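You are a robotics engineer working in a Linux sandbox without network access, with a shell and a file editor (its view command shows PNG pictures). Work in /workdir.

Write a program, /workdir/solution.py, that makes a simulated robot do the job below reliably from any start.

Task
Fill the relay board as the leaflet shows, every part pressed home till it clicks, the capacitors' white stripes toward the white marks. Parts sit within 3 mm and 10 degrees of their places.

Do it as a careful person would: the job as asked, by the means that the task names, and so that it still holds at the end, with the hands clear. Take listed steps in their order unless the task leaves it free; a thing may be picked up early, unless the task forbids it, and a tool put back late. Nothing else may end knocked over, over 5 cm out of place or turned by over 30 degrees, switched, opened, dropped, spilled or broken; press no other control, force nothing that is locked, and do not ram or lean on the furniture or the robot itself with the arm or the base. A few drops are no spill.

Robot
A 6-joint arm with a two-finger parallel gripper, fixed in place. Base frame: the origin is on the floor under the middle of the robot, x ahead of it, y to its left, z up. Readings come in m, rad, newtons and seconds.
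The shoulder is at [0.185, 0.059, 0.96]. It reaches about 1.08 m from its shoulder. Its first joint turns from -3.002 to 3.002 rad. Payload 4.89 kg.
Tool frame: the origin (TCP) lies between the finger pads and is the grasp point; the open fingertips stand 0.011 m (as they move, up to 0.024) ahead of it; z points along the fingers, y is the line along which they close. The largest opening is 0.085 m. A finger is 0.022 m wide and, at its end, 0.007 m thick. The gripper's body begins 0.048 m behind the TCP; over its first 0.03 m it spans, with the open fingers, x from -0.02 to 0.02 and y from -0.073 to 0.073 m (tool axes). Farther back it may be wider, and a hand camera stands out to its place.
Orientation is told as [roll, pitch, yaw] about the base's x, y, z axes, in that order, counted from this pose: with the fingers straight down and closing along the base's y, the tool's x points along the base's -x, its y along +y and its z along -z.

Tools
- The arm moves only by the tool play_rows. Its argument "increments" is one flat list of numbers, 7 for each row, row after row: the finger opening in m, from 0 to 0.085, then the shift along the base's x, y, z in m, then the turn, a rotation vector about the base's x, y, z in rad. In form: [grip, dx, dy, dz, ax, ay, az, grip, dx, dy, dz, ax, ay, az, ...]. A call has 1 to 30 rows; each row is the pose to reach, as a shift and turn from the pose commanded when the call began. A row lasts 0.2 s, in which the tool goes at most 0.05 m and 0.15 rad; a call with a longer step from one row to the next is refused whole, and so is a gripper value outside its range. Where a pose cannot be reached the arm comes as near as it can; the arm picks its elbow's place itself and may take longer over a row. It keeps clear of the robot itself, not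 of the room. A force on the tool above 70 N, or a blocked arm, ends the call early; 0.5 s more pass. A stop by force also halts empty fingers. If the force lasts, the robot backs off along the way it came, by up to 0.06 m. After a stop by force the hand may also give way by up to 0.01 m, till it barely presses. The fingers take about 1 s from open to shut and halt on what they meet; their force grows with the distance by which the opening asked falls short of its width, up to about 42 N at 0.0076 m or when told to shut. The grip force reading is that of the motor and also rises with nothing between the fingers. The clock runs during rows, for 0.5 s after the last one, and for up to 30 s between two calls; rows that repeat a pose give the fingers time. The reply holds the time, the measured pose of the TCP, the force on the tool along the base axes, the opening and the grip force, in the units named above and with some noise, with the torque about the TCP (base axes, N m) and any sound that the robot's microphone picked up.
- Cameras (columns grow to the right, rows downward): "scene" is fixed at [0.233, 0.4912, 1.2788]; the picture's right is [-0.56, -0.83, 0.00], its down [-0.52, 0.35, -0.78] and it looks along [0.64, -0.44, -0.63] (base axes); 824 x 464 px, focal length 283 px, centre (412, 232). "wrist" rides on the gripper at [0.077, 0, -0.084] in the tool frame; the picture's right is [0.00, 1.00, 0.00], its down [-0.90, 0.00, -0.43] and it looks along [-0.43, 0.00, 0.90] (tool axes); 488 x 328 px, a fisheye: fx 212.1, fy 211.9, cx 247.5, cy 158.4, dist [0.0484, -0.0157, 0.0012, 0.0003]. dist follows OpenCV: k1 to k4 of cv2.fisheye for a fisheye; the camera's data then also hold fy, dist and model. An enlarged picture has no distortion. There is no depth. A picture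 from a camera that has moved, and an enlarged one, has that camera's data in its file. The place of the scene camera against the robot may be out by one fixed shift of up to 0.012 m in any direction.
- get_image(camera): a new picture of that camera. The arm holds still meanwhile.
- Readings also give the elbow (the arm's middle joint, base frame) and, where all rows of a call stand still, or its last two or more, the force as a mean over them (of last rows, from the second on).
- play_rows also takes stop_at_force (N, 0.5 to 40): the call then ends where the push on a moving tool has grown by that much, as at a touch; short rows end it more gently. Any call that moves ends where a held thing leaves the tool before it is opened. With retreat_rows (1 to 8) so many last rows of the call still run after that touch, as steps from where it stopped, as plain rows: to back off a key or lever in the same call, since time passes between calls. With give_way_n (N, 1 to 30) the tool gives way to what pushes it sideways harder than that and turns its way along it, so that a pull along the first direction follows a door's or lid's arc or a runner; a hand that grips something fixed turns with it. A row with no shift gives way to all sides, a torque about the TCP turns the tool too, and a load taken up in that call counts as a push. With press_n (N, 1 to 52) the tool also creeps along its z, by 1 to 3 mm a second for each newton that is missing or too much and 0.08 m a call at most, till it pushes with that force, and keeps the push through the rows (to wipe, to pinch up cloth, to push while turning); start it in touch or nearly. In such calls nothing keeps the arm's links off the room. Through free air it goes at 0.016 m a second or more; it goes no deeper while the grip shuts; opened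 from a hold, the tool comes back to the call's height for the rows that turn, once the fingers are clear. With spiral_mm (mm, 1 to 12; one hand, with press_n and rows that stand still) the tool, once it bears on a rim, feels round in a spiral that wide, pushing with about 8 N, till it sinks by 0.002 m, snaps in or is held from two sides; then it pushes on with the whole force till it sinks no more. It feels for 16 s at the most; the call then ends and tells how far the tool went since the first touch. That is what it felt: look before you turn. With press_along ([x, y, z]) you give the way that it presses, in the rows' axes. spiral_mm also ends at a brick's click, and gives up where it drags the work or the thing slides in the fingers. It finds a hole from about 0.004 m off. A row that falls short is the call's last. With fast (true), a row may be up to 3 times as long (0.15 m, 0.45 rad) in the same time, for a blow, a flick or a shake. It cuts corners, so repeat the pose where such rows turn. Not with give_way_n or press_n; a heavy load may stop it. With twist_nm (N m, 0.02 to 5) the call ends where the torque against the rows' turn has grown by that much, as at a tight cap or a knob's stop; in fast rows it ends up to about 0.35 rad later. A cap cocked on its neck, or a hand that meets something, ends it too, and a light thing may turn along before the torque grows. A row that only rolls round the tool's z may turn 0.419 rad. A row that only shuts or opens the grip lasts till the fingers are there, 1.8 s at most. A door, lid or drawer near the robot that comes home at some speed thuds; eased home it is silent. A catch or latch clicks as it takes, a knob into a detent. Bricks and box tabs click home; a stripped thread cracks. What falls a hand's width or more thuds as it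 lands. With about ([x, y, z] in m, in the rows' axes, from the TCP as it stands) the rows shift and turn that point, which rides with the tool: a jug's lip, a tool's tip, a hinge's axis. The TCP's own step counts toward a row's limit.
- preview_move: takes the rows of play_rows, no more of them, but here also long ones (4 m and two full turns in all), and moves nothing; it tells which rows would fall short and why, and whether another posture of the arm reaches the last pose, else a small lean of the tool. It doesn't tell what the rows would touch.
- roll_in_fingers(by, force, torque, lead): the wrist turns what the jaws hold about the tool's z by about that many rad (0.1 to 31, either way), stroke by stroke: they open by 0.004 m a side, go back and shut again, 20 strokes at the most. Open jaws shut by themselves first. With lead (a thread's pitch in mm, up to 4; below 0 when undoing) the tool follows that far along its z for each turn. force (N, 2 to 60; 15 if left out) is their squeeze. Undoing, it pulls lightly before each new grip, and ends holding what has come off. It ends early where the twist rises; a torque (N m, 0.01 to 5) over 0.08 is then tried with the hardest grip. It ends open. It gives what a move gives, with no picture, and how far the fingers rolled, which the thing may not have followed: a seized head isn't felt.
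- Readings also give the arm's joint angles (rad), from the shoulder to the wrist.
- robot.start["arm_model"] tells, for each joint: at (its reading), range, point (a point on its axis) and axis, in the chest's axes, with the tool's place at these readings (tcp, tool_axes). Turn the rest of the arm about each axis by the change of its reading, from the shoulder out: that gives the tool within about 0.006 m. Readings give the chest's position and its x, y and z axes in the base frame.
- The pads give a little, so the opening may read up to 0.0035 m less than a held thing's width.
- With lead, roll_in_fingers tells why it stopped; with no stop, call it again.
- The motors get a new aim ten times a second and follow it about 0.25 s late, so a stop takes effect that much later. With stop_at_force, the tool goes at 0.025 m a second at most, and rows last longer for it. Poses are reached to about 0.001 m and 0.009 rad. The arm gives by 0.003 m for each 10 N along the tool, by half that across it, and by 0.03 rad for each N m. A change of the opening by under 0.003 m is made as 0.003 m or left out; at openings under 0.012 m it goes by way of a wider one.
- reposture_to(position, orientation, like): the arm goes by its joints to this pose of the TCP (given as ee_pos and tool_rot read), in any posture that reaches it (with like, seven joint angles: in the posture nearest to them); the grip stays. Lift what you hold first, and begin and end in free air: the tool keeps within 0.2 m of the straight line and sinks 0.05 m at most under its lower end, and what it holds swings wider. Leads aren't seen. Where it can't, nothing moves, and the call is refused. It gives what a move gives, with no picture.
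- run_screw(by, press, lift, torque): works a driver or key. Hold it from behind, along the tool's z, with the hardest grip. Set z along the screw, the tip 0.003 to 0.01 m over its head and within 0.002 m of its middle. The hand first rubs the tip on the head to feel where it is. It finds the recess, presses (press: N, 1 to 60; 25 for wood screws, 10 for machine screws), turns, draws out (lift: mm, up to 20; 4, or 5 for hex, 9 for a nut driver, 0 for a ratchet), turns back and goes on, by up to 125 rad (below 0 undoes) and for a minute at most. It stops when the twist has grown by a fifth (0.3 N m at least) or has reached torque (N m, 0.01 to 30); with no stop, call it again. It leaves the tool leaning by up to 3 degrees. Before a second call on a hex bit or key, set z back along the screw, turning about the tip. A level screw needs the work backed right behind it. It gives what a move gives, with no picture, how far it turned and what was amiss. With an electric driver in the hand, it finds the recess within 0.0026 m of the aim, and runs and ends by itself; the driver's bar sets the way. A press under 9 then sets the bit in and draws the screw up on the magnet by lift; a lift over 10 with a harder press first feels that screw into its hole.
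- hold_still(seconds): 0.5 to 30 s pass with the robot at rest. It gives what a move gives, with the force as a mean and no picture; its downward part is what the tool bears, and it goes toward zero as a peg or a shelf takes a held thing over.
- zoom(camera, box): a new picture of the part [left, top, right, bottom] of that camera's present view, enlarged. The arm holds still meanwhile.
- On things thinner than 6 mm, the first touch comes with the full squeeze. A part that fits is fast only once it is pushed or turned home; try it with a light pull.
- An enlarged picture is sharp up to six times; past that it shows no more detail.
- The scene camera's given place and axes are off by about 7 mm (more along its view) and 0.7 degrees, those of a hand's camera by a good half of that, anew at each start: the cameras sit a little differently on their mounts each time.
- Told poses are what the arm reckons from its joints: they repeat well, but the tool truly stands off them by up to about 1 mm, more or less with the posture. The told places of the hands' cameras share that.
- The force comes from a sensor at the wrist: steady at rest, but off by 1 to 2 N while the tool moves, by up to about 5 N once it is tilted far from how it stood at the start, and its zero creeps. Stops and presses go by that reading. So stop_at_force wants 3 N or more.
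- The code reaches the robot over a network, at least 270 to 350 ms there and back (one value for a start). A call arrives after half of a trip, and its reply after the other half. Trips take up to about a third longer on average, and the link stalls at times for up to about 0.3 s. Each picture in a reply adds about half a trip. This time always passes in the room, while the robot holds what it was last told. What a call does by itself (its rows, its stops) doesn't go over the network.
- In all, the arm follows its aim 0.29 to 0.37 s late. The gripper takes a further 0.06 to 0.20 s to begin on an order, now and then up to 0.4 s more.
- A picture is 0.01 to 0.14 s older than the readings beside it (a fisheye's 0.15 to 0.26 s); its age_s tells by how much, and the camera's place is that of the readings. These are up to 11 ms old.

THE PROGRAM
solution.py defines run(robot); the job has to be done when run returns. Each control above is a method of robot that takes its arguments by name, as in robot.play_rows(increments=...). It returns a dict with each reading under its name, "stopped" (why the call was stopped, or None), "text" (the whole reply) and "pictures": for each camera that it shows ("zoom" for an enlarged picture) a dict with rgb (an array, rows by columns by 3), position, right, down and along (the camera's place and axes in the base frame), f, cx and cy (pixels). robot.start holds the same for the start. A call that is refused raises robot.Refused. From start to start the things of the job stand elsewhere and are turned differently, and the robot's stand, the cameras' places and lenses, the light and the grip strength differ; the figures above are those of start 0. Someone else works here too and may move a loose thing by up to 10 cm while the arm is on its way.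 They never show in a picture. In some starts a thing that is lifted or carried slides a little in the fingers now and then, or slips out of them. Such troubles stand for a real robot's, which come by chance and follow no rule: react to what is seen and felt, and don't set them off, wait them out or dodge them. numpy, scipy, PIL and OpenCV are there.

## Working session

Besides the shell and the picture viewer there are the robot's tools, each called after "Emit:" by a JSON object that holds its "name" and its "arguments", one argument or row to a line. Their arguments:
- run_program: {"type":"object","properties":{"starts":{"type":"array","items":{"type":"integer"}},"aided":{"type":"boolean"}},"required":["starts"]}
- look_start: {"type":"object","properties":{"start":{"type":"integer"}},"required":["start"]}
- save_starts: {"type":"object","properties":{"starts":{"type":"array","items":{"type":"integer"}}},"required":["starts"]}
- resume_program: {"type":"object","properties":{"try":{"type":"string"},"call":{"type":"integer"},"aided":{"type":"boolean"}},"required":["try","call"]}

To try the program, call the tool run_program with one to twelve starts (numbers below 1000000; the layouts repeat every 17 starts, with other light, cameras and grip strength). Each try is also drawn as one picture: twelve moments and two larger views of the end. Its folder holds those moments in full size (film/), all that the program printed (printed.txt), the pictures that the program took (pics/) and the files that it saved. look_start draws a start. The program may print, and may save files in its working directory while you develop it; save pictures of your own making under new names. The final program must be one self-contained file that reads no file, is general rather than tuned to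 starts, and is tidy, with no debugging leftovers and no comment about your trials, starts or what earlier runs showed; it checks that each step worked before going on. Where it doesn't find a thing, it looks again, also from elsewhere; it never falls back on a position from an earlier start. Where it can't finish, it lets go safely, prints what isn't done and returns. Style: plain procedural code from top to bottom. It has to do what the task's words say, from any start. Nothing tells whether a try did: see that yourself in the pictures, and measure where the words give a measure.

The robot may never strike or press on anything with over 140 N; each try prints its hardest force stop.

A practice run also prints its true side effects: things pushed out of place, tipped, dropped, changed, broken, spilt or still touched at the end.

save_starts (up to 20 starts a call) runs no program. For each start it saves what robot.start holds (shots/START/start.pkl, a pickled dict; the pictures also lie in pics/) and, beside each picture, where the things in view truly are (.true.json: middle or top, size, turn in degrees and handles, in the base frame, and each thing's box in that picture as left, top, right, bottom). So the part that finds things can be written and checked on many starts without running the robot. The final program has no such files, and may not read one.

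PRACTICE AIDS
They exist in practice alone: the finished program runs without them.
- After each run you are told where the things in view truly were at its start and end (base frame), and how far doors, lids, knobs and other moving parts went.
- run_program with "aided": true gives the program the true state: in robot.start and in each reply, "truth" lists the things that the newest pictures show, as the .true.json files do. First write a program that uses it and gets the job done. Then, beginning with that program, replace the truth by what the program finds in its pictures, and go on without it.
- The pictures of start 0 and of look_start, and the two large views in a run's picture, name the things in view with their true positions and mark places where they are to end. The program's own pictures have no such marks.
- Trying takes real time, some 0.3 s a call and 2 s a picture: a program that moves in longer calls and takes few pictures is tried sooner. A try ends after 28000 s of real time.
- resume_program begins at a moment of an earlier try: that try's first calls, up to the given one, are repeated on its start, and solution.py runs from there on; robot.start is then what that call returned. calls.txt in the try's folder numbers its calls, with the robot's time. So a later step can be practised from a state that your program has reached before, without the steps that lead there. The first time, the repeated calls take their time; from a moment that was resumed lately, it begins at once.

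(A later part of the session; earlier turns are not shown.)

```bash
cd /workdir && cat src/a_head.py src/b_shape.py src/c_model.py src/c_rig.py
```

```text
"""Fill the relay board: find each part, stand it up, set it in its socket and press it home.

Lengths are in millimetres, angles in radians, and poses are 4 x 4 matrices.
"""
from types import SimpleNamespace as Record

import cv2
import numpy as np
from scipy.spatial.transform import Rotation

cv2.setNumThreads(1)


# ---------------------------------------------------------------- geometry

X, Y, Z = np.eye(3)
DEG = np.pi / 180


def dot(a, b):
    return np.einsum("...i,...i", a, b)


def unit(v):
    return v / np.sqrt(dot(v, v) + 1e-18)[..., None]


def turn(vector):
    return Rotation.from_rotvec(vector).as_matrix()


def turn_between(a, b):
    """Rotation vector that takes the orientation of pose a to that of pose b."""
    return Rotation.from_matrix(b[:3, :3] @ a[:3, :3].T).as_rotvec()


def pose(position=(0, 0, 0), axes=None):
    result = np.eye(4)
    result[:3, 3] = position
    if axes is not None:
        result[:3, :3] = axes
    return result


def inverse(a):
    return np.linalg.inv(a)


def apply(a, points):
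    return np.asarray(points) @ a[:3, :3].T + a[:3, 3]


def shifted(a, vector):
    return pose(vector) @ a


def nudged(a, twist):
    """Pose a after a small shift and turn that are given in its own axes."""
    return a @ pose(twist[:3], turn(twist[3:]))


def twist_between(a, b):
    change = inverse(a) @ b
    return np.r_[change[:3, 3], Rotation.from_matrix(change[:3, :3]).as_rotvec()]


def distance(a, b):
    return np.linalg.norm(a[:3, 3] - b[:3, 3])


def angle(a, b):
    return np.linalg.norm(turn_between(a, b))


def corners(low, high):
    return np.array(np.meshgrid(*zip(low, high))).reshape(3, -1).T


def span(start, end, step):
    """Middles of equal pieces, each about one step long."""
    count = max(1, round(abs(end - start) / step))
    return start + (np.arange(count) + 0.5) * (end - start) / count


# ---------------------------------------------------------------- shapes

def block(colour, x, y, z, width, depth, height, rounding=0.0):
    """A box centred on x, y that rises from z. One without thickness is a printed mark."""
    low = np.array([x - width / 2, y - depth / 2, z], float)
    return Record(colour=colour, low=low, high=low + [width, depth, height], rounding=rounding, barrel=False)


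def barrel(colour, x, y, z, diameter, height, rounding=0.0):
    solid = block(colour, x, y, z, diameter, diameter, height, rounding)
    solid.barrel = True
    return solid


def block_edges(solid, step):
    """Rows of point, tangent, the two face normals, rounding and side for the edges of a box."""
    rows, axes = [], np.eye(3)
    low, high = solid.low + solid.rounding, solid.high - solid.rounding
    flat = high - low < 1e-6
    for i in np.flatnonzero(high - low > 1.9):
        j, k = (i + 1) % 3, (i + 2) % 3
        for sj in (-1, 1):
            for sk in (-1, 1):
                first, second = sj * axes[j], sk * axes[k]
                if flat[j] or flat[k]:
                    first = second = first if flat[j] else second
                    if first @ (low + high + Z) < 0:
                        continue
                for along in span(low[i] + 0.3, high[i] - 0.3, step):
                    point = np.zeros(3)
                    point[[i, j, k]] = along, (high if sj > 0 else low)[j], (high if sk > 0 else low)[k]
                    rows.append([*point, *axes[i], *first, *second, solid.rounding, 0])
    return rows


def barrel_edges(solid, step):
    """The same for the rims and the two side outlines of a cylinder."""
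    rows, middle, radius = [], (solid.low + solid.high) / 2, (solid.high[0] - solid.low[0]) / 2
    for z, face in ((solid.low[2] + solid.rounding, -Z), (solid.high[2] - solid.rounding, Z)):
        for a in span(0, 2 * np.pi, step / radius):
            out = np.array([np.cos(a), np.sin(a), 0])
            point = np.r_[middle[:2], z] + out * (radius - solid.rounding)
            rows.append([*point, *np.cross(Z, out), *out, *face, solid.rounding, 0])
    if solid.high[2] - solid.low[2] > 1.9:
        for z in span(solid.low[2] + 1, solid.high[2] - 1, step):
            rows += [[*middle[:2], z, *Z, *Z, *Z, radius, side] for side in (-1, 1)]
    return rows


def shape(solids, step=1.5, paint=()):
    """Solids in one frame, with points along their edges. Paint colours the surfaces within it."""
    rows = [np.reshape((barrel_edges if s.barrel else block_edges)(s, step), (-1, 14)) for s in solids]
    owner = np.concatenate([np.full(len(r), i) for i, r in enumerate(rows)])
    low, high = np.array([s.low for s in solids]), np.array([s.high for s in solids])
    size = high.max(0) - low.min(0)
    return Record(solids=solids, paint=[*solids, *paint], edges=np.vstack(rows), owner=owner, lows=low, highs=high,
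                  low=low.min(0), high=high.max(0), middle=low.min(0) + size / 2, radius=np.linalg.norm(size) / 2,
                  body=np.array([s.colour == solids[0].colour for s in solids])[owner],
                  barrels=np.array([s.barrel for s in solids]))


def cast(form, origins, rays, inset=0.0):
    """For each solid and ray, how far the ray runs before it enters; infinite where it misses."""
    origins, rays = (np.ascontiguousarray(a.T, np.float32) for a in np.broadcast_arrays(origins, rays + 1e-9))
    lows, highs = (a.astype(np.float32)[..., None] for a in (form.lows + inset, form.highs - inset))
    a, b = (lows - origins) / rays, (highs - origins) / rays
    enter, leave = np.minimum(a, b).max(1), np.maximum(a, b).min(1)
    for i in np.flatnonzero(form.barrels):
        offset, flat = origins[:2] - (lows[i, :2] + highs[i, :2]) / 2, rays[:2]
        square = (flat ** 2).sum(0)
        middle = -(offset * flat).sum(0) / square
        room = ((highs[i, 0] - lows[i, 0]) / 2) ** 2 - ((offset + middle * flat) ** 2).sum(0)
        half = np.sqrt(np.maximum(room, 0) / square)
        enter[i] = np.maximum(enter[i], middle - half)
        leave[i] = np.where(room > 0, np.minimum(leave[i], middle + half), -1)
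    return np.where((leave >= enter - 1e-6) & (leave > 0) & (highs >= lows).all(1), enter, np.inf)


def hidden(points, eye, things):
    """Which of the points lie behind one of the things, each a shape with its pose."""
    result = np.zeros(len(points), bool)
    if not things or not len(points):
        return result
    middle = points.mean(0)
    sight, size = unit(eye - middle), np.linalg.norm(np.ptp(points, axis=0)) / 2
    for form, at in things:
        offset = apply(at, form.middle) - middle
        if np.linalg.norm(offset - max(offset @ sight, 0) * sight) < size + form.radius:
            back = inverse(at)
            start = apply(back, points)
            result |= cast(form, start, apply(back, eye) - start, 0.3).min(0) < 1
    return result


def seen_edges(form, eye):
    """Edge points of a shape that face an eye in its own frame.

    Gives their numbers, places, tangents and outward directions, and which are outlines.
    """
    point, tangent, first, second = (form.edges[:, i:i + 3] for i in (0, 3, 6, 9))
    radius, side = form.edges[:, 12], form.edges[:, 13]
    sight = unit(eye - point)
    facing_first, facing_second = dot(first, sight) > 0.03, dot(second, sight) > 0.03
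    across = unit(np.cross(tangent, sight))
    across *= np.where(side != 0, side, np.sign(dot(across, first + second)))[:, None]
    outline = (facing_first != facing_second) | (side != 0)
    outward = np.where(outline[:, None], across, unit(first + second))
    point = point + radius[:, None] * outward
    index = np.flatnonzero(facing_first | facing_second | (side != 0))
    start = point[index] + 0.05 * outward[index]
    blocked = cast(form, start, eye - start, 0.1) < 1
    blocked[form.owner[index], np.arange(len(index))] = False
    index = index[~blocked.any(0)]
    return index, point[index], tangent[index], outward[index], outline[index]


# ---------------------------------------------------------------- the things of the job
# A part's frame lies in the middle of its body's underside, with the axes that it has when seated.
# The board's frame lies on the table under its middle: x to the right, y to the back.

def relay(colour):
    pins = [block("metal", side * x, y, -8, 4.9, 1.6, 8) for side in (-1, 1) for x, y in ((6.8, 8), (4.25, -8))]
    return [block(colour, 0, 0, 4, 21.3, 27.7, 30.8, 1), block("black", 0, 0, 0, 22, 27.9, 5.1, 0.5), *pins,
            block("white", 0, -9.2, 34.8, 10, 3.6, 0)]


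def fuse(colour):
    return [block(colour, 0, 0, 0, 9, 29, 20.9, 0.9), *(block("metal", 0, y, -12, 1.4, 8.2, 12) for y in (-8, 8))]


def timer(colour):
    return [block(colour, 0, 0, 0, 50, 15.9, 37.9, 1.2), block("metal", -8.7, 0, -8, 23.3, 1.6, 8),
            block("metal", 14.4, 0, -8, 11.3, 1.6, 8), block("red", 18.4, 0, 37.9, 8.3, 11.2, 0)]


def capacitor(colour):
    return [barrel(colour, 0, 0, 0, 25.1, 39.7, 0.6), block("white", 0, -11.1, 1.3, 10.3, 1, 38),
            *(block("metal", x, 0, -6, 2.2, 2.2, 6) for x in (-5, 5))]


def plug(colour, ways):
    width = 7.62 * ways + 1.8
    holes = [block("black", 7.62 * (i - ways / 2 + 0.5), -7.6, 4.9, 4.4, 0, 6) for i in range(ways)]
    return [block(colour, 0, 0, 0, width, 15.2, 18.9, 0.9), block("metal", 0, 0, -7.5, width - 3.7, 7, 7.5), *holes]


def heat_sink(colour):
    fins = [block(colour, x, 0, 0, 1.9, 25.1, 30.1) for x in (-9.85, -3.28, 3.28, 9.85)]
    return [*fins, block(colour, 0, 0, 0, 21.59, 10.6, 30.1), block("black", 0, 0, 0, 16, 6, 0)]


def knob(colour):
    return [barrel(colour, 0, 0, 0, 20.8, 17.5, 0.4)]


def cover(colour):
    return [block(colour, 0, 0, 0, 95.1, 40.9, 37.3, 1.5)]


def board():
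    top = 16.6
    solids = [block("board", 0, 0, top - 1.6, 289.1, 199.2, 1.6), block("metal", 0, 0, 0, 308.9, 219, 4.9),
              block("black", -78, 0, top, 96, 42.1, 2.2), block("grey", -78, 0, top + 2.2, 88.3, 34.4, 10.5),
              block("grey", 98, 68, top, 54.4, 14.5, 8.8), block("black", 89.3, 68, top + 8.8, 24.6, 2.3, 0),
              block("black", 112.4, 68, top + 8.8, 12.8, 2.3, 0),
              block("black", 117, 0, top, 23.7, 13.6, 3.5), block("black", 117, 0, top + 3.5, 14.85, 4.85, 18.6)]
    for x in (-117, -71, -25, 21):
        solids.append(block("grey", x, 68, top, 27.5, 32.35, 8.8))
        solids += [block("black", x + side * dx, 68 + dy, top + 8.8, 6.5, 2.2, 0)
                   for side in (-1, 1) for dx, dy in ((6.8, 8), (4.25, -8))]
    solids += [block("black", x, y, top + 12.7, 2.2, 9.7, 0) for x in FUSE_PLACES for y in (-8, 8)]
    for x in (12, 62):
        solids.append(block("grey", x, 0, top, 27.4, 27.4, 7.3))
        solids += [block("black", x + dx, 0, top + 7.3, 3.7, 3.7, 0) for dx in (-5, 5)]
    for x, width in ((-118, 20.35), (-68, 28), (-8, 35.65)):
        solids += [block("green", x, -66, top, width, 14.2, 8.8), block("black", x, -66, top + 8.8, width - 5, 9.3, 0)]
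    for x in (58, 113):
        solids += [barrel("metal", x, -66, top, 21.6, 8.6), barrel("metal", x, -66, top + 8.6, 5.8, 15)]
    return solids


def foam(pockets):
    return [block("pink", 0, 0, 0, 196.3, 124.3, 18), *(block("black", x, y, 18, w, d, 0) for x, y, w, d in pockets)]


def new_part(name, solids, socket, pocket=None, rests=(X, -X), turns=1, depth=None, paint=()):
    """A part with its socket (x, y, seat height) and its pockets (foam, x, y) in a foam block.

    rests are the axes of the part that may point up where it lies, turns tells how many ways
    round it fits, and depth how far it goes in.
    """
    form, body = shape(solids, 1.2, paint), shape([s for s in solids if s.colour != "metal"], 99)
    return Record(name=name, colour=solids[0].colour, form=form, coarse=shape(solids, 3, paint), low=body.low,
                  high=body.high, middle=(body.low + body.high) / 2, barrel=solids[0].barrel, socket=pose(socket),
                  pocket=pocket, rests=rests, turns=turns, depth=depth or -form.low[2], at=None, home=False)


def leaflet_parts():
    """The parts in the order of the leaflet's steps."""
    across = (-72.9, -24.3, 24.3, 72.9)
    rolls = [turn(Z * a) @ X for a in span(0, 2 * np.pi, 1.05)]
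    stripe = [block("white", 0, -12.4, 1.3, 10.3, 2, 38)]
    parts = [new_part(f"{colour} relay", relay(colour), (x, 68, 25.4), [(0, p, 36) for p in across])
             for colour, x in zip(("orange", "blue", "blue", "orange"), (-117, -71, -25, 21))]
    parts += [new_part(f"{colour} fuse", fuse(colour), (x, 0, 29.3), [(0, p, -36) for p in across], (X,), 2)
              for colour, x in zip(("yellow", "green", "red", "blue"), FUSE_PLACES)]
    parts.append(new_part("fuse cover", cover("clear"), (-78, 0, 18.8), None, (Z,), 2, 31.4))
    parts.append(new_part("heat sink", heat_sink("gold"), (117, 0, 20.1), None, (X, Y), 2, 18.6))
    parts += [new_part("capacitor", capacitor("purple"), (x, 0, 23.9), [(1, -72.9, 36), (1, 72.9, 36)], rolls,
                       paint=stripe) for x in (12, 62)]
    parts.append(new_part("timer", timer("cream"), (98, 68, 25.4), [(1, 0, 36)], (Y, -Y)))
    parts += [new_part(f"{colour} knob", knob(colour), (x, -66, 26), None, (Z,), 8, 14)
              for colour, x in (("red", 58), ("white", 113))]
    parts += [new_part(f"{ways}-way plug", plug("green", ways), (x, -66, 25.4), [(1, p, -36)], (-Y,))
              for ways, x, p in ((2, -118, 72.9), (3, -68, -72.9), (4, -8, 0))]
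    return parts


FUSE_PLACES = (-110.7, -88.9, -67.1, -45.3)
BOARD = shape(board(), 3)
LEAFLET = shape([block("paper", 0, 0, 0, 421, 1, 302)], 6)
FOAMS = (shape(foam([(x, *rest) for x in (-72.9, -24.3, 24.3, 72.9) for rest in ((36, 19.3, 18.55), (-36, 2.4, 25))]), 2),
         shape(foam([(-72.9, 36, 12.9, 2.9), (0, 36, 40.9, 2.55), (72.9, 36, 12.9, 2.9),
                     (-72.9, -36, 21.6, 7.75), (0, -36, 29.3, 7.75), (72.9, -36, 14.1, 7.75)]), 2))


# ---------------------------------------------------------------- the hand, in the tool's frame

def fingertip(opening):
    """How far the fingertips stand ahead of the TCP."""
    return np.sqrt(57.5 ** 2 - (opening / 2 - 5.7) ** 2) - 33


def fingers(opening):
    tip, solids = fingertip(opening), []
    for side in (-1, 1):
        for width, thickness, start, end in ((22, 7.5, 38, 0), (22, 13, 38, 13), (28, 33, 60, 33)):
            solids.append(block("black", 0, side * (opening + thickness) / 2, tip - start, width, thickness, start - end))
    return solids


def hand_body(opening):
    return [block("black", 0, 0, -100, 40, 126 + opening / 4, 52), barrel("black", 0, 0, -160, 78, 72),
            block("black", -40, 0, -115, 28, 34, 38), block("black", 83, 0, -113, 37, 30, 36),
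            block("black", 55, 0, -135, 50, 20, 35), barrel("black", 0, 0, -295, 84, 135)]
```

```bash
cd /workdir && cat src/d_edge.py src/e_colour.py src/f_find.py
```

```text
# ---------------------------------------------------------------- fitting shapes to pictures

def project(view, points):
    """Pixel places (column, row) and depths of points in the base frame."""
    local = (points - view.camera[:3, 3]) @ view.camera[:3, :3]
    depth = np.maximum(local[..., 2], 1.0)
    return view.f * local[..., :2] / depth[..., None] + view.centre, depth


def inside(view, pixels, margin=2):
    return ((pixels > margin) & (pixels < np.array(view.rgb.shape[1::-1]) - 1 - margin)).all(-1)


def sample(image, pixels):
    flat = pixels.reshape(len(pixels), -1, 2).astype(np.float32)
    values = cv2.remap(image, flat, None, cv2.INTER_LINEAR, borderMode=cv2.BORDER_REPLICATE)
    return values.reshape(pixels.shape[:-1] + image.shape[2:])


def edge_strength(view, pixels, along, across, offsets):
    """Contrast across lines through the pixels, at the given offsets, whatever the brightness."""
    line = (pixels + offsets[:, None, None] * across).astype(np.float32)
    step = (2.5 * along).astype(np.float32)
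    profile = sum(sample(view.smooth, line + k * step) for k in (-1, 0, 1))
    level = profile.mean(0)
    slope = np.gradient(profile, axis=0) / (level + level.mean(1, keepdims=True) + 60)
    grey = (slope[..., 0] + slope[..., 1] + slope[..., 2]) ** 2 / 9
    power = 3 * (slope[..., 0] ** 2 + slope[..., 1] ** 2 + slope[..., 2] ** 2) - 8 * grey
    return np.sqrt(np.maximum(power, 0)).T * 2 / (offsets[1] - offsets[0])


def match_edges(form, at, view, reach, others=(), tinted=False):
    """Pair the visible edge points of a shape with picture edges no more than reach away.

    If tinted, the outline of the shape's body prefers edges where the body's colour ends.
    """
    eye = view.camera[:3, 3]
    index, local, tangent, outward, outline = seen_edges(form, apply(inverse(at), eye))
    world = apply(at, local)
    pixels, depth = project(view, world)
    keep = inside(view, pixels, 5) & ~hidden(world, eye, [*view.hand, *others])
    if keep.sum() < 3:
        return None
    index, local, tangent, outward, outline, world, pixels, depth = (
        a[keep] for a in (index, local, tangent, outward, outline, world, pixels, depth))
    along = unit(project(view, world + 0.1 * tangent @ at[:3, :3].T)[0] - pixels)
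    across = along[:, ::-1] * [-1, 1]
    scale = depth / view.f
    limit = max(reach / np.median(scale), 1.6)
    offsets = np.linspace(-1, 1, 2 * int(min(limit, 11) + 2) + 1) * (limit + 1.5)
    strength = edge_strength(view, pixels, along, across, offsets)
    left, middle, right = strength[:, :-2], strength[:, 1:-1], strength[:, 2:]
    merit = np.sqrt(middle) * np.exp(-0.7 * (offsets[1:-1] / limit) ** 2) * ((middle >= left) & (middle >= right))
    if tinted:
        out = np.sign(dot(project(view, world + outward @ at[:3, :3].T)[0] - pixels, across))[:, None]
        line = pixels[:, None] + offsets[None, 1:-1, None] * across[:, None]
        within, without = (sample(colour_map(view, form.solids[0].colour), line + (side * out * across)[:, None])
                           for side in (-2.5, 2.5))
        body = outline & form.body[index]
        merit[body] *= 0.3 + np.clip(within - without, 0, 1)[body]
    best = np.arange(len(index)), merit.argmax(1)
    left, middle, right = left[best], middle[best], right[best]
    fraction = np.clip(0.5 * (right - left) / np.maximum(2 * middle - left - right, 1e-6), -0.5, 0.5)
    error = (offsets[1:-1][best[1]] + fraction * (offsets[1] - offsets[0])) * scale
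    clarity = np.where(merit[best] > 0, middle ** 2 / (middle ** 2 + 0.035 ** 2), 0)
    slant = dot(pixels - view.centre, across) / view.f
    normal = np.c_[across, -slant] @ view.camera[:3, :3].T
    soft = ~outline & (form.edges[index, 12] > 0)
    return Record(index=index, local=local, world=world, pixels=pixels, normal=normal, error=error, scale=scale,
                  clarity=clarity, weight=clarity * np.where(soft, 0.2, 1.0), soft=soft)


def solve(rows, errors, weights, tolerance, stiffness, pull):
    """Robust least squares, with a spring of the given stiffness that pulls toward a prior."""
    step = np.zeros(rows.shape[1])
    for widen in (2.0, 1.3, 1.0, 1.0):
        w = weights / (1 + ((errors - rows @ step) / (tolerance * widen)) ** 2) ** 2
        step = np.linalg.solve((rows.T * w) @ rows + stiffness, (rows.T * w) @ errors + stiffness @ pull)
    return step


def refine(form, at, views, reaches, give, others=(), prior=None):
    """Slide a shape onto the picture edges. give is the 6 x 6 stiffness that holds it to the prior."""
    prior = at if prior is None else prior
    for reach in reaches:
        matches = [m for m in (match_edges(form, at, v, reach, others, reach > 2) for v in views) if m]
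        if not matches:
            break
        normal = np.vstack([m.normal for m in matches]) @ at[:3, :3]
        local = np.vstack([m.local for m in matches])
        error, weight, scale = (np.concatenate([getattr(m, k) for m in matches]) for k in ("error", "weight", "scale"))
        rows = np.c_[normal, np.cross(local, normal)]
        at = nudged(at, solve(rows, error, weight, np.maximum(0.5 * reach, 0.8 * scale), give,
                              twist_between(at, prior)))
    return at


# ---------------------------------------------------------------- colours

TABLE_TINT = np.array([1.22, 1.0, 0.76], np.float32)
TINTS = {  # hue and its spread in degrees, least and greatest saturation
    "blue": (111, 16, 0.10, 1), "purple": (75, 17, 0.10, 1), "board": (195, 9, 0.12, 1), "green": (212, 17, 0.13, 1),
    "yellow": (276, 11, 0.34, 1), "gold": (283, 11, 0.38, 1), "orange": (305, 13, 0.45, 1), "red": (328, 12, 0.38, 1),
    "pink": (332, 14, 0.09, 0.36), "table": (301, 12, 0.17, 0.42), "cream": (285, 50, -1, 0.17),
    "white": (0, 360, -1, 0.15), "paper": (0, 360, -1, 0.16), "clear": (295, 40, -1, 0.2)}
PALE = ["metal", "grey", "black", "board", "pink", "cream", "white", "clear"]
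LIKE = {"green": ["board"], "red": ["pink"], "yellow": ["gold"], "gold": ["yellow"],
        "cream": PALE, "white": PALE, "paper": PALE, "clear": PALE + list(TINTS)}
cameras = Record(white={"wrist": np.ones(3, np.float32), "scene": np.ones(3, np.float32)}, error=np.eye(4), mount=None)


def ramp(value, width):
    return np.clip(0.5 + value / width, 0, 1)


def colour_map(view, colour):
    """For each pixel, from 0 to 1, how much it looks like this colour."""
    if not view.maps:
        red, green, blue = np.moveaxis(view.smooth / cameras.white[view.source], 2, 0)
        level = np.maximum(np.maximum(red, green), blue) + 10
        size, hue = cv2.cartToPolar((red - green) * 0.707, (2 * blue - red - green) * 0.408, angleInDegrees=True)
        view.maps.update(hue=hue, saturation=size / level, black=ramp(0.4 - level / np.median(level), 0.3))
    if colour not in view.maps:
        hue, spread, least, most = TINTS[colour]
        saturation = view.maps["saturation"]
        off = abs((view.maps["hue"] - hue + 180) % 360 - 180) * (saturation > 0.07)
        view.maps[colour] = (ramp(spread - off, 8) * ramp(saturation - least, 0.1)
                             * ramp(most - saturation, 0.12)).astype(np.float32)
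    return view.maps[colour]


def grid(frame, xs, ys, z):
    """Points in a level plane, by rows and columns, given in a frame that lies on the table."""
    return apply(frame, np.stack([*np.meshgrid(xs, ys), np.full((len(ys), len(xs)), z)], -1))


def shadow(view, things, colours=None, margin=3):
    """Mask of the pixels that these things take up; with colours, only their solids of those colours."""
    mask = np.zeros(view.rgb.shape[:2], np.uint8)
    for form, at in things:
        for solid in form.solids:
            if colours is None or solid.colour in colours:
                pixels, depth = project(view, apply(at, corners(solid.low, solid.high)))
                if (depth > 20).sum() > 2:
                    hull = cv2.convexHull(pixels[depth > 20].clip(-9e3, 9e3).round().astype(np.int32))
                    cv2.fillConvexPoly(mask, hull, 1)
    return cv2.dilate(mask, np.ones((2 * margin + 1,) * 2, np.uint8))


def from_above(views, colour, points, known=()):
    """How much each point of a grid has this colour in the views, and how many views show it."""
    total, count = np.zeros((2, *points.shape[:2]), np.float32)
    for view in views:
        pixels = project(view, points)[0]
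        masked = shadow(view, view.hand) | shadow(view, known, [colour, "paper", *LIKE.get(colour, [])], 1)
        seen = inside(view, pixels) & (sample(masked, pixels) == 0)
        total += seen * sample(colour_map(view, colour), pixels)
        count += seen
    return total / np.maximum(count, 1), count


def rectangles(level, seen, step, width, depth, turns):
    """How much brighter than its rim a rectangle is about each cell, at the best of these turns."""
    half = int(np.hypot(width, depth) / 2 / step + 12 / step)
    x, y = np.meshgrid(*[np.arange(-half, half + 1) * step] * 2)
    scores = []
    for a in turns:
        out = np.maximum(abs(x * np.cos(a) + y * np.sin(a)) - width / 2, abs(y * np.cos(a) - x * np.sin(a)) - depth / 2)
        means = []
        for region in ((out < 0) & (out > -25), (out > 2) & (out < 12)):
            kernel = (region / region.sum()).astype(np.float32)
            share = cv2.filter2D(seen.astype(np.float32), -1, kernel, borderType=cv2.BORDER_CONSTANT)
            total = cv2.filter2D(level * seen, -1, kernel, borderType=cv2.BORDER_CONSTANT)
            means.append((total / np.maximum(share, 0.05), share))
        scores.append((means[0][0] - means[1][0]) * np.minimum(1, 1.3 * means[0][1]) * (means[1][1] > 0.2))
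    return np.max(scores, 0), np.asarray(turns)[np.argmax(scores, 0)]


def find_rectangles(views, colour, frame, reach, size, turns, known=(), step=3.0, most=1):
    """Poses and contrasts of the best level rectangles of this colour within reach of a frame's origin."""
    xs, ys = (np.arange(-r - size[0] * 0.7, r + size[0] * 0.7, step) for r in reach)
    level, count = from_above(views, colour, grid(frame, xs, ys, size[2]), known)
    score, turned = rectangles(level, count > 0, step, *size[:2], turns)
    score *= (abs(xs) < reach[0]) & (abs(ys) < reach[1])[:, None]
    found = []
    for _ in range(most):
        row, column = np.unravel_index(score.argmax(), score.shape)
        found.append((frame @ pose([xs[column], ys[row], 0], turn(Z * turned[row, column])), score.max()))
        score[np.hypot(xs - xs[column], ys[:, None] - ys[row]) < 0.75 * size[1]] = -1
    return found


# ---------------------------------------------------------------- finding how a part lies

LOOSE = np.diag([0.02] * 3 + [20] * 3)
world = Record(board=None, foams=[None, None], leaflet=None, parts=[])


def level_give(at, slide=0.02, tilt=3000):
    """Stiffness that lets a thing slide and turn on the table, but hardly rise or tilt."""
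    up = np.outer(at[2, :3], at[2, :3])
    return np.block([[slide * np.eye(3) + tilt / 1000 * up, 0 * up], [0 * up, 10 * up + tilt * (np.eye(3) - up)]])


def resting(part, up, heading, place):
    """Pose of a part that rests at this place with the given one of its axes up."""
    level = unit(np.cross(up, Z)) if abs(up[2]) < 0.9 else X
    axes = turn(Z * heading) @ np.array([level, np.cross(up, level), up])
    if part.barrel and abs(up[2]) < 0.9:
        below = part.high[0]
    else:
        below = -((corners(part.form.low, part.form.high) - part.middle) @ up).min()
    return pose(place + Z * below - axes @ part.middle, axes)


def colour_match(form, at, view, others):
    """How well each pixel on a shape has its colour, and how much of the body's colour lies round it."""
    eye = view.camera[:3, 3]
    pixels, depth = project(view, apply(at, corners(form.low - 3, form.high + 3)))
    pixels = np.stack(np.meshgrid(*np.linspace(pixels.min(0), pixels.max(0), 48).T), -1)
    rays = np.c_[(pixels.reshape(-1, 2) - view.centre) / view.f, np.ones(48 * 48)] @ view.camera[:3, :3].T
    back = inverse(at)
    far = cast(form, apply(back, eye), rays @ back[:3, :3].T).min(0)
    hit = np.isfinite(far)
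    points = eye + np.where(hit, far, depth.mean())[:, None] * rays
    seen = inside(view, pixels).ravel() & ~hidden(points, eye, [*view.hand, *others])
    local, body = apply(back, points), sample(colour_map(view, form.solids[0].colour), pixels).ravel()
    agreement = body.copy()
    for solid in form.paint:
        if solid.colour != form.solids[0].colour:
            within = ((local > solid.low - 0.05) & (local < solid.high + 0.05)).all(1)
            mark = sample(colour_map(view, "red"), pixels).ravel() if solid.colour == "red" else 1 - body
            agreement[within] = mark[within]
    rim = cv2.dilate(hit.reshape(48, 48).astype(np.uint8), np.ones((5, 5), np.uint8)).ravel() > hit
    return agreement[seen & hit], body[seen & rim]


def edge_support(form, at, views, others=(), reach=1.0):
    """The share of a shape's edges that the views bear out, and the same weighed by how many they show."""
    found = count = 0.0
    for view in views:
        match = match_edges(form, at, view, reach, others)
        if match:
            found += (match.weight * np.exp(-(match.error / np.maximum(0.4 * reach, 0.7 * match.scale)) ** 2)).sum()
            count += np.where(match.soft, 0.2, 1).sum()
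    return found / (count + 5), (found - 0.4 * count) / (0.3 * len(form.edges) * len(views))


def judge(form, at, views, others=()):
    """How well a shape at this pose explains the views, in edges and in colours."""
    on, around = (np.concatenate(m) for m in zip(*(colour_match(form, at, view, others) for view in views)))
    return edge_support(form, at, views, others)[1] + on.sum() / (len(on) + 5) - around.sum() / (len(around) + 5)


def other_ways(part, at):
    """The poses that fill about the same room: rolled about the part's axis, or end for end."""
    rolls = span(0, 2 * np.pi, 15 * DEG) - 7.5 * DEG if part.barrel else np.arange(4) * np.pi / 2
    rolls = rolls[rolls < 2 * np.pi / part.turns - 0.01]
    ends = [np.eye(3)] + [turn(unit(at[2, :3] * (X + Y)) * np.pi)] * int(abs(at[2, 2]) < 0.7)
    return [at @ pose(part.middle, end @ turn(Z * a)) @ pose(-part.middle) for end in ends for a in rolls]


def best_fit(part, starts, views, others=(), keep=3):
    """Fit the part from each starting pose. Gives the best score and its pose."""
    rough = [refine(part.coarse, at, views, (6, 3.5, 2.1), level_give(at), others) for at in starts]
    rough.sort(key=lambda at: -edge_support(part.coarse, at, views, others, 2.0)[1])
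    fits = [refine(part.form, at, views, (3, 2, 1.2, 0.8), LOOSE, others) for at in rough[:keep]]
    return max(((judge(part.form, at, views, others), at) for at in fits), key=lambda fit: fit[0])


def best_way(part, at, views, others=()):
    """Settle which way round a part lies. Gives its pose, its score and its lead over the other ways."""
    fits = [refine(part.coarse, way, views, (2.1, 1.2, 0.8), LOOSE, others) for way in other_ways(part, at)]
    scores = np.array([judge(part.form, at, views, others) for at in fits])
    best = fits[scores.argmax()]
    unlike = [s for s, at in zip(scores, fits) if not alike(part, at, best)]
    return refine(part.form, best, views, (1.2, 0.8, 0.5), LOOSE, others), scores.max(), scores.max() - max(unlike, default=-9)


def same_ways(part):
    return [pose(axes=turn(Z * 2 * np.pi * i / part.turns)) for i in range(part.turns)]


def alike(part, a, b, within=30 * DEG):
    return min(angle(a @ way, b) for way in same_ways(part)) < within


def lying_near(part, place, rests, step):
    """Poses in which a part may rest at a place."""
    return [resting(part, up, heading, place) for up in rests
            for heading in span(0, 2 * np.pi / (part.turns if abs(up[2]) > 0.9 else 1), step)]


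def views_of(point, views, others, most=3):
    """The sharpest of the views that show this point."""
    good = [v for v in views if inside(v, project(v, point)[0], 12)
            and not hidden(point + 8 * np.eye(3), v.camera[:3, 3], [*v.hand, *others]).any()]
    return sorted(good, key=lambda v: np.linalg.norm(v.camera[:3, 3] - point) / v.f)[:most]


def fixtures():
    found = [(BOARD, world.board), (LEAFLET, world.leaflet), *zip(FOAMS, world.foams)]
    return [(form, at) for form, at in found if at is not None]


def things(but=None):
    return fixtures() + [(p.coarse, p.at) for p in world.parts if p.at is not None and p is not but]


def find_leaflet(views):
    turns = np.arange(-30, 31, 3) * DEG
    spot, _ = find_rectangles(views, "paper", world.board @ pose([0, 240, 0]), (120, 100), (421, 70, 20), turns,
                              [(BOARD, world.board)], 5)[0]
    fits = [spot @ pose([x, -35, 0], turn(-29.7 * DEG * X)) for x in (-12, 0, 12)]
    fits = [refine(LEAFLET, at, views, (14, 9, 5, 3, 2), level_give(at)) for at in fits]
    world.leaflet = max(fits, key=lambda at: edge_support(LEAFLET, at, views, reach=3)[1])


def find_foam(side, views):
    """Find the left (0) or the right (1) foam block."""
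    near, form = world.board @ pose([560 * side - 280, 0, 0]), FOAMS[side]
    spot, _ = find_rectangles(views, "pink", near, (150, 150), (196, 124, 18), np.arange(-40, 41, 4) * DEG, step=4)[0]
    world.foams[side] = refine(form, spot, views, (7, 4, 2.5, 1.5, 1), level_give(spot))


def find_parts(parts, views):
    """Give each of these parts the place in the views that suits it best, if there is one."""
    area = world.board @ pose([0, 125, 0])
    for group in ([p for p in parts if p.colour not in PALE], *([p for p in parts if p.colour == c] for c in PALE)):
        known, fits = things(), []
        for part in {p.name: p for p in group}.values():
            size = np.sort(part.high - part.low)[::-1]
            turns = span(0, np.pi, 15 * DEG) if size[0] > 60 else [0]
            footprint = (*(size[:2] if size[0] > 60 else [np.sqrt(size[0] * size[1])] * 2), 0.7 * size[2])
            for spot, contrast in find_rectangles(views, part.colour, area, (560, 325), footprint, turns, known, most=5):
                seen = views_of(apply(spot, Z * footprint[2]), views, known)
                if contrast > 0.15 and seen:
                    starts = lying_near(part, spot[:3, 3], part.rests[:2], 36 * DEG)
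                    score, at = best_fit(part, starts, seen[:2], known, 2)
                    fits.append((score, part.name, at))
        for score, name, at in sorted(fits, key=lambda fit: -fit[0]):
            part = next((p for p in group if p.name == name and p.at is None), None)
            if part and score > 0.3 and all(np.linalg.norm(apply(at, part.middle) - apply(p.at, p.middle)) > 14
                                            for p in world.parts if p.at is not None):
                part.at, part.score = at, score
```

```bash
cd /workdir && cat src/g_arm.py src/h_room.py src/i_look.py dev/e5.py
```

```text
# ---------------------------------------------------------------- moving the arm

DOWN = np.diag([-1.0, 1, -1])
JOINT_LOW, JOINT_HIGH = np.array([-2.9, -1.5, 0.22, -1.0, 0.45, -2.95]), np.array([2.9, 1.8, 2.75, 4.6, 2.7, 2.95])
arm = Record(robot=None, shoulder=None, aim=None, tool=None, opening=85.0, width=85.0, force=None, clicks=0, held=None)


class Trouble(Exception):
    """A step didn't work."""


def take(reply):
    axes = Rotation.from_euler("xyz", reply["tool_rot"]).as_matrix() @ DOWN
    arm.tool, arm.width = pose(1000 * np.array(reply["ee_pos"]), axes), 1000 * reply["gripper_width"]
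    arm.force = np.array(reply.get("mean force", reply["wrist_force"]))
    arm.clicks += any(sound in str(reply.get("heard")) for sound in ("snap", "click"))


def posture(tools):
    """For tool poses: base turn, wrist pitch, wrist roll and tool spin, and the wrist's place in the arm's plane."""
    wrist = tools[..., :3, 3] - 242 * tools[..., :3, 2] - arm.shoulder
    out = np.sqrt(np.maximum(wrist[..., 0] ** 2 + wrist[..., 1] ** 2 - 134 ** 2, 1))
    base = np.arctan2(wrist[..., 1], wrist[..., 0]) - np.arctan2(134, out)
    m = turn(-base[..., None] * Z) @ tools[..., :3, :3] @ DOWN
    pitch = np.arctan2(m[..., 0, 2], m[..., 2, 2])
    angles = np.stack([base, pitch, -np.arcsin(m[..., 1, 2].clip(-1, 1)), np.arctan2(m[..., 1, 0], m[..., 1, 1])], -1)
    return angles, out - 100 * np.cos(pitch), wrist[..., 2] + 100 * np.sin(pitch)


def arm_links(tools):
    """Whether the arm reaches these tool poses, and points along its wrist and forearm."""
    angles, out, up = posture(tools)
    base, pitch, roll, spin = angles.T
    elbow = np.arccos(np.clip((out ** 2 + up ** 2 - 425 ** 2 - 392 ** 2) / (2 * 425 * 392), -1, 1))
    lift = np.arctan2(out, up) - np.arctan2(392 * np.sin(elbow), 425 + 392 * np.cos(elbow))
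    joints = np.c_[base, lift, elbow, lift + elbow - pitch, np.pi / 2 - roll, -spin]
    links = [np.c_[out - back * np.sin(lift + elbow), np.full(len(out), side), up - back * np.cos(lift + elbow)]
             for back, side in ((0, 140), (0, 65), (0, 0), (90, 0), (180, 0))]
    points = np.einsum("nij,knj->nki", turn(base[:, None] * Z), links) + arm.shoulder
    return ((joints > JOINT_LOW) & (joints < JOINT_HIGH)).all(1), points


def eased(count):
    """Shares of a way for rows that start and stop gently, and are never longer than 1 / count."""
    if count <= 1:
        return np.ones(1)
    rows = int(np.ceil(count)) + 3
    speeds = np.minimum(np.minimum(np.arange(rows) + 1, rows - np.arange(rows)) / 3, 1)
    return np.cumsum(speeds) / speeds.sum()


def line(a, b, step=45):
    shift, spin = b[:3, 3] - a[:3, 3], turn_between(a, b)
    return [pose(a[:3, 3] + s * shift, turn(s * spin) @ a[:3, :3])
            for s in eased(max(distance(a, b) / step, angle(a, b) / 0.125))]


def swing(a, b):
    """A straight way between two poses on which the wrist's joints turn evenly."""
    start, end = posture(a)[0], posture(b)[0]

    def between(share):
        angles = start + share * (end - start)
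        axes = turn(angles[0] * Z) @ Rotation.from_euler("YXZ", angles[1:]).as_matrix() @ DOWN
        return pose(a[:3, 3] + share * (b[:3, 3] - a[:3, 3]), axes)

    spin = max(angle(between(s), between(s + 0.1)) for s in np.arange(10) / 10) * 10
    return [between(s) for s in eased(max(distance(a, b) / 45, spin / 0.122))]


def play(poses, **options):
    """One call of rows. Gives why it stopped early, or None."""
    rows = [[arm.opening / 1000, *(p[:3, 3] - arm.aim[:3, 3]) / 1000, *turn_between(arm.aim, p)] for p in poses]
    reply = arm.robot.play_rows(increments=[float(value) for row in rows for value in row], **options)
    take(reply)
    arm.aim = arm.tool if reply["stopped"] else poses[-1]
    return reply["stopped"]


def follow(path, rest=1):
    """Go through free air along these poses, and rest there for some rows."""
    path = path + path[-1:] * rest
    while path:
        count = next((i for i, p in enumerate(path[:30]) if angle(arm.aim, p) > 2.0), 30)
        stopped = play(path[:count])
        path = path[count:]
        if stopped:
            raise Trouble(f"the arm was {stopped}")
    if distance(arm.aim, arm.tool) > 4 or angle(arm.aim, arm.tool) > 0.04:
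        arm.aim = arm.tool
        raise Trouble("the arm fell short")


def move(target, step=45, rest=1):
    follow(line(arm.aim, target, step), rest)


def feel(target, force=4, step=4):
    """Go slowly toward a pose until something is touched. Gives whether it was."""
    count = int(np.clip(np.ceil(distance(arm.aim, target) / step), 1, 29))
    start, spin = arm.aim, turn_between(arm.aim, target)
    path = [pose(start[:3, 3] + s * (target - start)[:3, 3], turn(s * spin) @ start[:3, :3])
            for s in np.arange(1, count + 1) / count]
    return bool(play(path + [target], stop_at_force=force))


def set_fingers(opening):
    arm.opening = float(np.clip(opening, 0, 85))
    play([arm.aim] * 2)


# ---------------------------------------------------------------- keeping clear

CELL, CORNER, CELLS = 1.5, np.array([100.0, -1000.0]), (900, 1340)
BACK = shape([block("wall", 0, 540, 0, 1600, 120, 900), block("box", 490, 420, 0, 230, 130, 100)], 999)


def surface(solids, step):
    """Points spread over the surfaces of solids."""
    points = []
    for solid in solids:
        counts = np.ceil((solid.high - solid.low) / step).astype(int) + 1
        cube = np.stack(np.meshgrid(*(np.linspace(-1, 1, n) for n in counts)), -1).reshape(-1, 3)
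        cube = cube[abs(cube).max(1) == 1]
        if solid.barrel:
            cube[:, :2] = unit(cube[:, :2]) * abs(cube[:, :2]).max(1, keepdims=True)
        points.append((solid.low + solid.high + cube * (solid.high - solid.low)) / 2)
    return np.vstack(points)


def height_map(present):
    """Heights of the table and of these things on it, each grown sideways for fingers, hand and arm."""
    heights = np.full(CELLS, world.board[2, 3], np.float32)
    for form, at in [(BACK, world.board), *present]:
        back = inverse(at)
        for solid in form.solids:
            box = (apply(at, corners(solid.low, solid.high))[:, :2] - CORNER) / CELL
            (x0, y0), (x1, y1) = np.clip([box.min(0) - 1, box.max(0) + 2], 0, CELLS).astype(int)
            xy = np.mgrid[x0:x1, y0:y1].reshape(2, -1).T * CELL + CORNER
            grown = Record(lows=solid.low[None], highs=solid.high[None], barrels=[solid.barrel])
            drop = cast(grown, apply(back, np.c_[xy, np.full(len(xy), 2000)]), -back[:3, 2], -0.2)
            heights[x0:x1, y0:y1] = np.maximum(heights[x0:x1, y0:y1], 2000 - drop.reshape(x1 - x0, y1 - y0))
    return [cv2.dilate(heights, np.ones((n, n), np.uint8)) for n in (3, 11, 55)]


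def above(heights, points):
    """For each set of points, how far the lowest one is above the map."""
    cells = np.clip((points[..., :2] - CORNER) / CELL + 0.5, 0, np.array(CELLS) - 1).astype(int)
    return (points[..., 2] - heights[cells[..., 0], cells[..., 1]]).min(-1)


def carried(tools, points):
    return points @ tools[:, :3, :3].transpose(0, 2, 1) + tools[:, None, :3, 3]


def room(tools, opening, heights, loose=False):
    """How far the hand could sink from each of these poses; far below zero where the arm doesn't reach."""
    tools = np.asarray(tools)
    reached, links = arm_links(tools)
    result = np.where(reached, above(heights[2], links) - 55, -999)
    for points, level, margin in ((surface(hand_body(opening), 12), 1, 6), (surface(fingers(opening), 4), int(loose), 1.3)):
        todo = result > -200
        result[todo] = np.minimum(result[todo], above(heights[level], carried(tools[todo], points)) - margin)
    return result


def route(target, heights):
    """The lowest free way to a pose: up, across and down. None if there is none."""
    for rise in (0, 15, 30, 50, 75, 100, 140, 190, 250, 320):
        level = min(arm.aim[2, 3], target[2, 3]) + rise
        start, end = (shifted(p, Z * max(0, level - p[2, 3])) for p in (arm.aim, target))
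        across = swing(start, end)
        check = np.array([start] + [p for a, b in zip([start] + across, across) for p in line(a, b, 20)[1::2] or [b]])
        free = room(check, max(arm.opening, arm.width), heights, loose=True)
        if arm.held:
            load = apply(arm.held.hold, surface(arm.held.form.solids, 6))
            free = np.minimum(free, above(heights[1], carried(check, load)))
        if free.min() > 10:
            return (line(arm.aim, start) if start[2, 3] > arm.aim[2, 3] else []) + across + (
                line(end, target) if end[2, 3] > target[2, 3] else [])
    return None


def travel(target, heights, rest=1):
    """Go to a pose by a free way; if the direct one isn't, by way of a pose over the board's front."""
    path = route(target, heights)
    if path is None:
        follow(route(waiting_pose(), heights) or line(arm.aim, shifted(arm.aim, 60 * Z)))
        path = route(target, heights)
    if path is None:
        raise Trouble("there is no free way")
    follow(path, rest)


def waiting_pose():
    return pose(apply(world.board, [0, -130, 240]), DOWN)


# ---------------------------------------------------------------- looking

def camera_pose(picture):
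    axes = np.array([picture["right"], picture["down"], picture["along"]]).T
    return pose(1000 * np.array(picture["position"]), Rotation.from_matrix(axes).as_matrix())


def new_view(picture, source):
    told, rgb = camera_pose(picture), np.asarray(picture["rgb"])[..., :3]
    view = Record(rgb=rgb, smooth=cv2.GaussianBlur(rgb.astype(np.float32), (0, 0), 0.8), told=told, camera=told,
                  f=picture["f"], centre=np.array([picture["cx"], picture["cy"]]) - 0.5, source=source, maps={}, hand=[])
    if source == "wrist":
        view.camera, view.tool = told @ cameras.error, told @ inverse(cameras.mount)
        view.hand = [(shape(fingers(arm.width), 99), view.tool)]
    return view


def picture(point, radius):
    """An enlarged picture from the wrist camera of the space round a point."""
    lens = arm.robot.start["pictures"]["wrist"]
    local = apply(inverse(arm.tool @ cameras.mount @ cameras.error), point)
    off = np.arctan2(np.hypot(*local[:2]), local[2])
    bent = off * (1 + sum(k * off ** (2 * i + 2) for i, k in enumerate(lens["dist"])))
    half = int(np.clip(lens["f"] * np.arctan(radius / np.linalg.norm(local)), 40, 112))
    middle = unit(local[:2]) * bent * lens["f"] + [lens["cx"], lens["cy"]]
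    column, row = np.clip(middle, half, np.array(lens["rgb"].shape[1::-1]) - half).astype(int).tolist()
    reply = arm.robot.zoom(camera="wrist", box=[column - half, row - half, column + half, row + half])
    return new_view(reply["pictures"]["zoom"], "wrist")


def slanted(heading, slant):
    """Direction that leans from the vertical toward a heading."""
    return np.array([np.cos(heading) * np.sin(slant), np.sin(heading) * np.sin(slant), np.cos(slant)])


def viewpoints(point, toward, far, inward=10 * DEG):
    """Tool poses, at all spins, whose camera sees a point from this direction and distance."""
    sight = turn(-inward * Y) @ Z
    level = unit(np.cross(toward, X))
    frame = np.array([level, np.cross(-toward, level), -toward]).T
    axes = frame @ turn(span(0, 2 * np.pi, 20 * DEG)[:, None] * Z) @ np.array([np.cross(Y, sight), Y, sight])
    return np.array([pose(point + far * toward - a @ cameras.mount[:3, 3], a) for a in axes])


def effort(tools):
    """A measure of the time that the arm needs to get to these poses."""
    turning = np.linalg.norm(posture(tools)[0] - posture(arm.aim)[0], axis=-1)
    return np.maximum(turning / 0.6, np.linalg.norm(tools[..., :3, 3] - arm.aim[:3, 3], axis=-1) / 220)


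def look(point, radius, choices, heights, spin=None):
    """Take a picture from the first of the choices (direction, distance) that the hand can get to."""
    for toward, far in choices:
        tools = viewpoints(point, toward, far)
        cost = effort(tools) if spin is None else abs(posture(tools)[0][:, 3] - spin)
        cost[room(tools, arm.opening, heights, loose=True) < 15] = np.inf
        if np.isfinite(cost.min()):
            travel(tools[cost.argmin()], heights, rest=3)
            return picture(point, radius)
    return None


def calibrate(views):
    """Fit the board's pose and the wrist camera's true place on its mount to views of the board."""
    give = np.diag([0.03] * 3 + [30] * 3 + [0.3] * 3 + [3e4] * 3)
    for reach in (7, 5, 3, 2, 1.4, 1, 0.7):
        rows, errors, weights = [], [], []
        for view in views:
            view.camera = view.told @ cameras.error
            match = match_edges(BOARD, world.board, view, reach)
            if match:
                on_board, in_camera = match.normal @ world.board[:3, :3], match.normal @ view.camera[:3, :3]
                seen = apply(inverse(view.camera), match.world)
                rows.append(np.c_[on_board, np.cross(match.local, on_board), -in_camera, -np.cross(seen, in_camera)])
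                errors.append(match.error)
                weights.append(match.weight)
        step = solve(np.vstack(rows), np.concatenate(errors), np.concatenate(weights), 0.5 * reach, give,
                     np.r_[np.zeros(6), twist_between(cameras.error, np.eye(4))])
        world.board, cameras.error = nudged(world.board, step[:6]), nudged(cameras.error, step[6:])


def balance(views):
    """Take the wrist camera's colour cast from the bare table round the board."""
    ring = grid(world.board, np.arange(-400, 400, 8), np.array([-170, -150, -130, 130, 150]), 0)
    colours = np.vstack([sample(v.smooth, pixels)[inside(v, pixels)] for v in views for pixels in project(v, ring)[:1]])
    cameras.white["wrist"] = np.median(colours / (colours[:, 1:2] + 1), 0) / TABLE_TINT
    for view in views:
        view.maps = {}


def scan(heights, turned=0.0):
    """Overlapping pictures of the whole table, taken at a slant so that the lamps don't glare."""
    views, stops = [], [(x, -50) for x in (400, 200, 0, -200, -400)] + [(x, 210) for x in (-400, -220, 0, 220, 400)]
    for number, (x, y) in enumerate(stops):
        heading = np.pi + turned + (35 * DEG if number % 2 else -35 * DEG)
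        choices = [(slanted(heading + change * DEG, slant * DEG), far) for far in (430, 500)
                   for slant in (24, 34, 12) for change in (0, 40, -40)]
        views.append(look(apply(world.board, [x, y, 0]), 250, choices, heights))
    return [view for view in views if view]



import pickle,time
np.set_printoptions(precision=2,suppress=True,linewidth=170)
def slim(v): return dict(rgb=v.rgb,told=v.told,f=v.f,centre=v.centre,source=v.source,tool=getattr(v,'tool',None),hand=v.hand)
def run(robot):
    t0=time.time()
    arm.robot=robot; take(robot.start); arm.aim=arm.tool; arm.shoulder=1000*np.array(robot.start['chest position'])+60*X
    cameras.mount=inverse(arm.tool)@camera_pose(robot.start['pictures']['wrist'])
    world.parts=leaflet_parts()
    scene=new_view(robot.start['pictures']['scene'],'scene')
    world.board,c=find_rectangles([scene],'board',pose([700,0,740],turn(-Z*np.pi/2)),(350,250),(289,199,16.6),np.arange(-90,90,6)*DEG,step=6)[0]
    high=height_map([(shape([block('air',0,150,0,1400,700,270)],999),world.board)])
    V=scan(high); print('scan',len(V),time.time()-t0, twist_between(arm.aim,arm.tool),twist_between(arm.aim,V[-1].tool))
    world.board=find_rectangles(V,'board',world.board,(45,45),(289,199,16.6),np.arange(-6,7,1.5)*DEG)[0][0]
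    calibrate(V); balance(V); print(world.board[:3,3],twist_between(np.eye(4),cameras.error)*[1,1,1,1e3,1e3,1e3])
    find_leaflet(V)
    H=height_map(fixtures()+[(shape([block('air',0,150,0,1400,700,60)],999),world.board)]); C=[]
    for (x,y),heading,slant,spin in (((60,0),270,32,1.9),((-50,20),90,32,0.8),((-60,0),150,32,-1.9),((50,0),210,32,-1.0),((0,0),0,18,0),((-70,0),270,30,-0.3)):
        v=look(apply(world.board,[x,y,25]),110,[(slanted(heading*DEG,slant*DEG),230),(slanted(heading*DEG,10*DEG),260)],H,spin)
        if v: C.append(v); print(twist_between(arm.aim,arm.tool)*[1,1,1,1e3,1e3,1e3],twist_between(arm.aim,v.tool)*[1,1,1,1e3,1e3,1e3])
    calibrate(C); print(len(C),world.board[:3,3],twist_between(np.eye(4),cameras.error)*[1,1,1,1e3,1e3,1e3])
    print(time.time()-t0)
    pickle.dump(dict(V=[slim(v) for v in V],C=[slim(v) for v in C],board=world.board,error=cameras.error,white=cameras.white,mount=cameras.mount,leaflet=world.leaflet),open('log.pkl','wb'))
```

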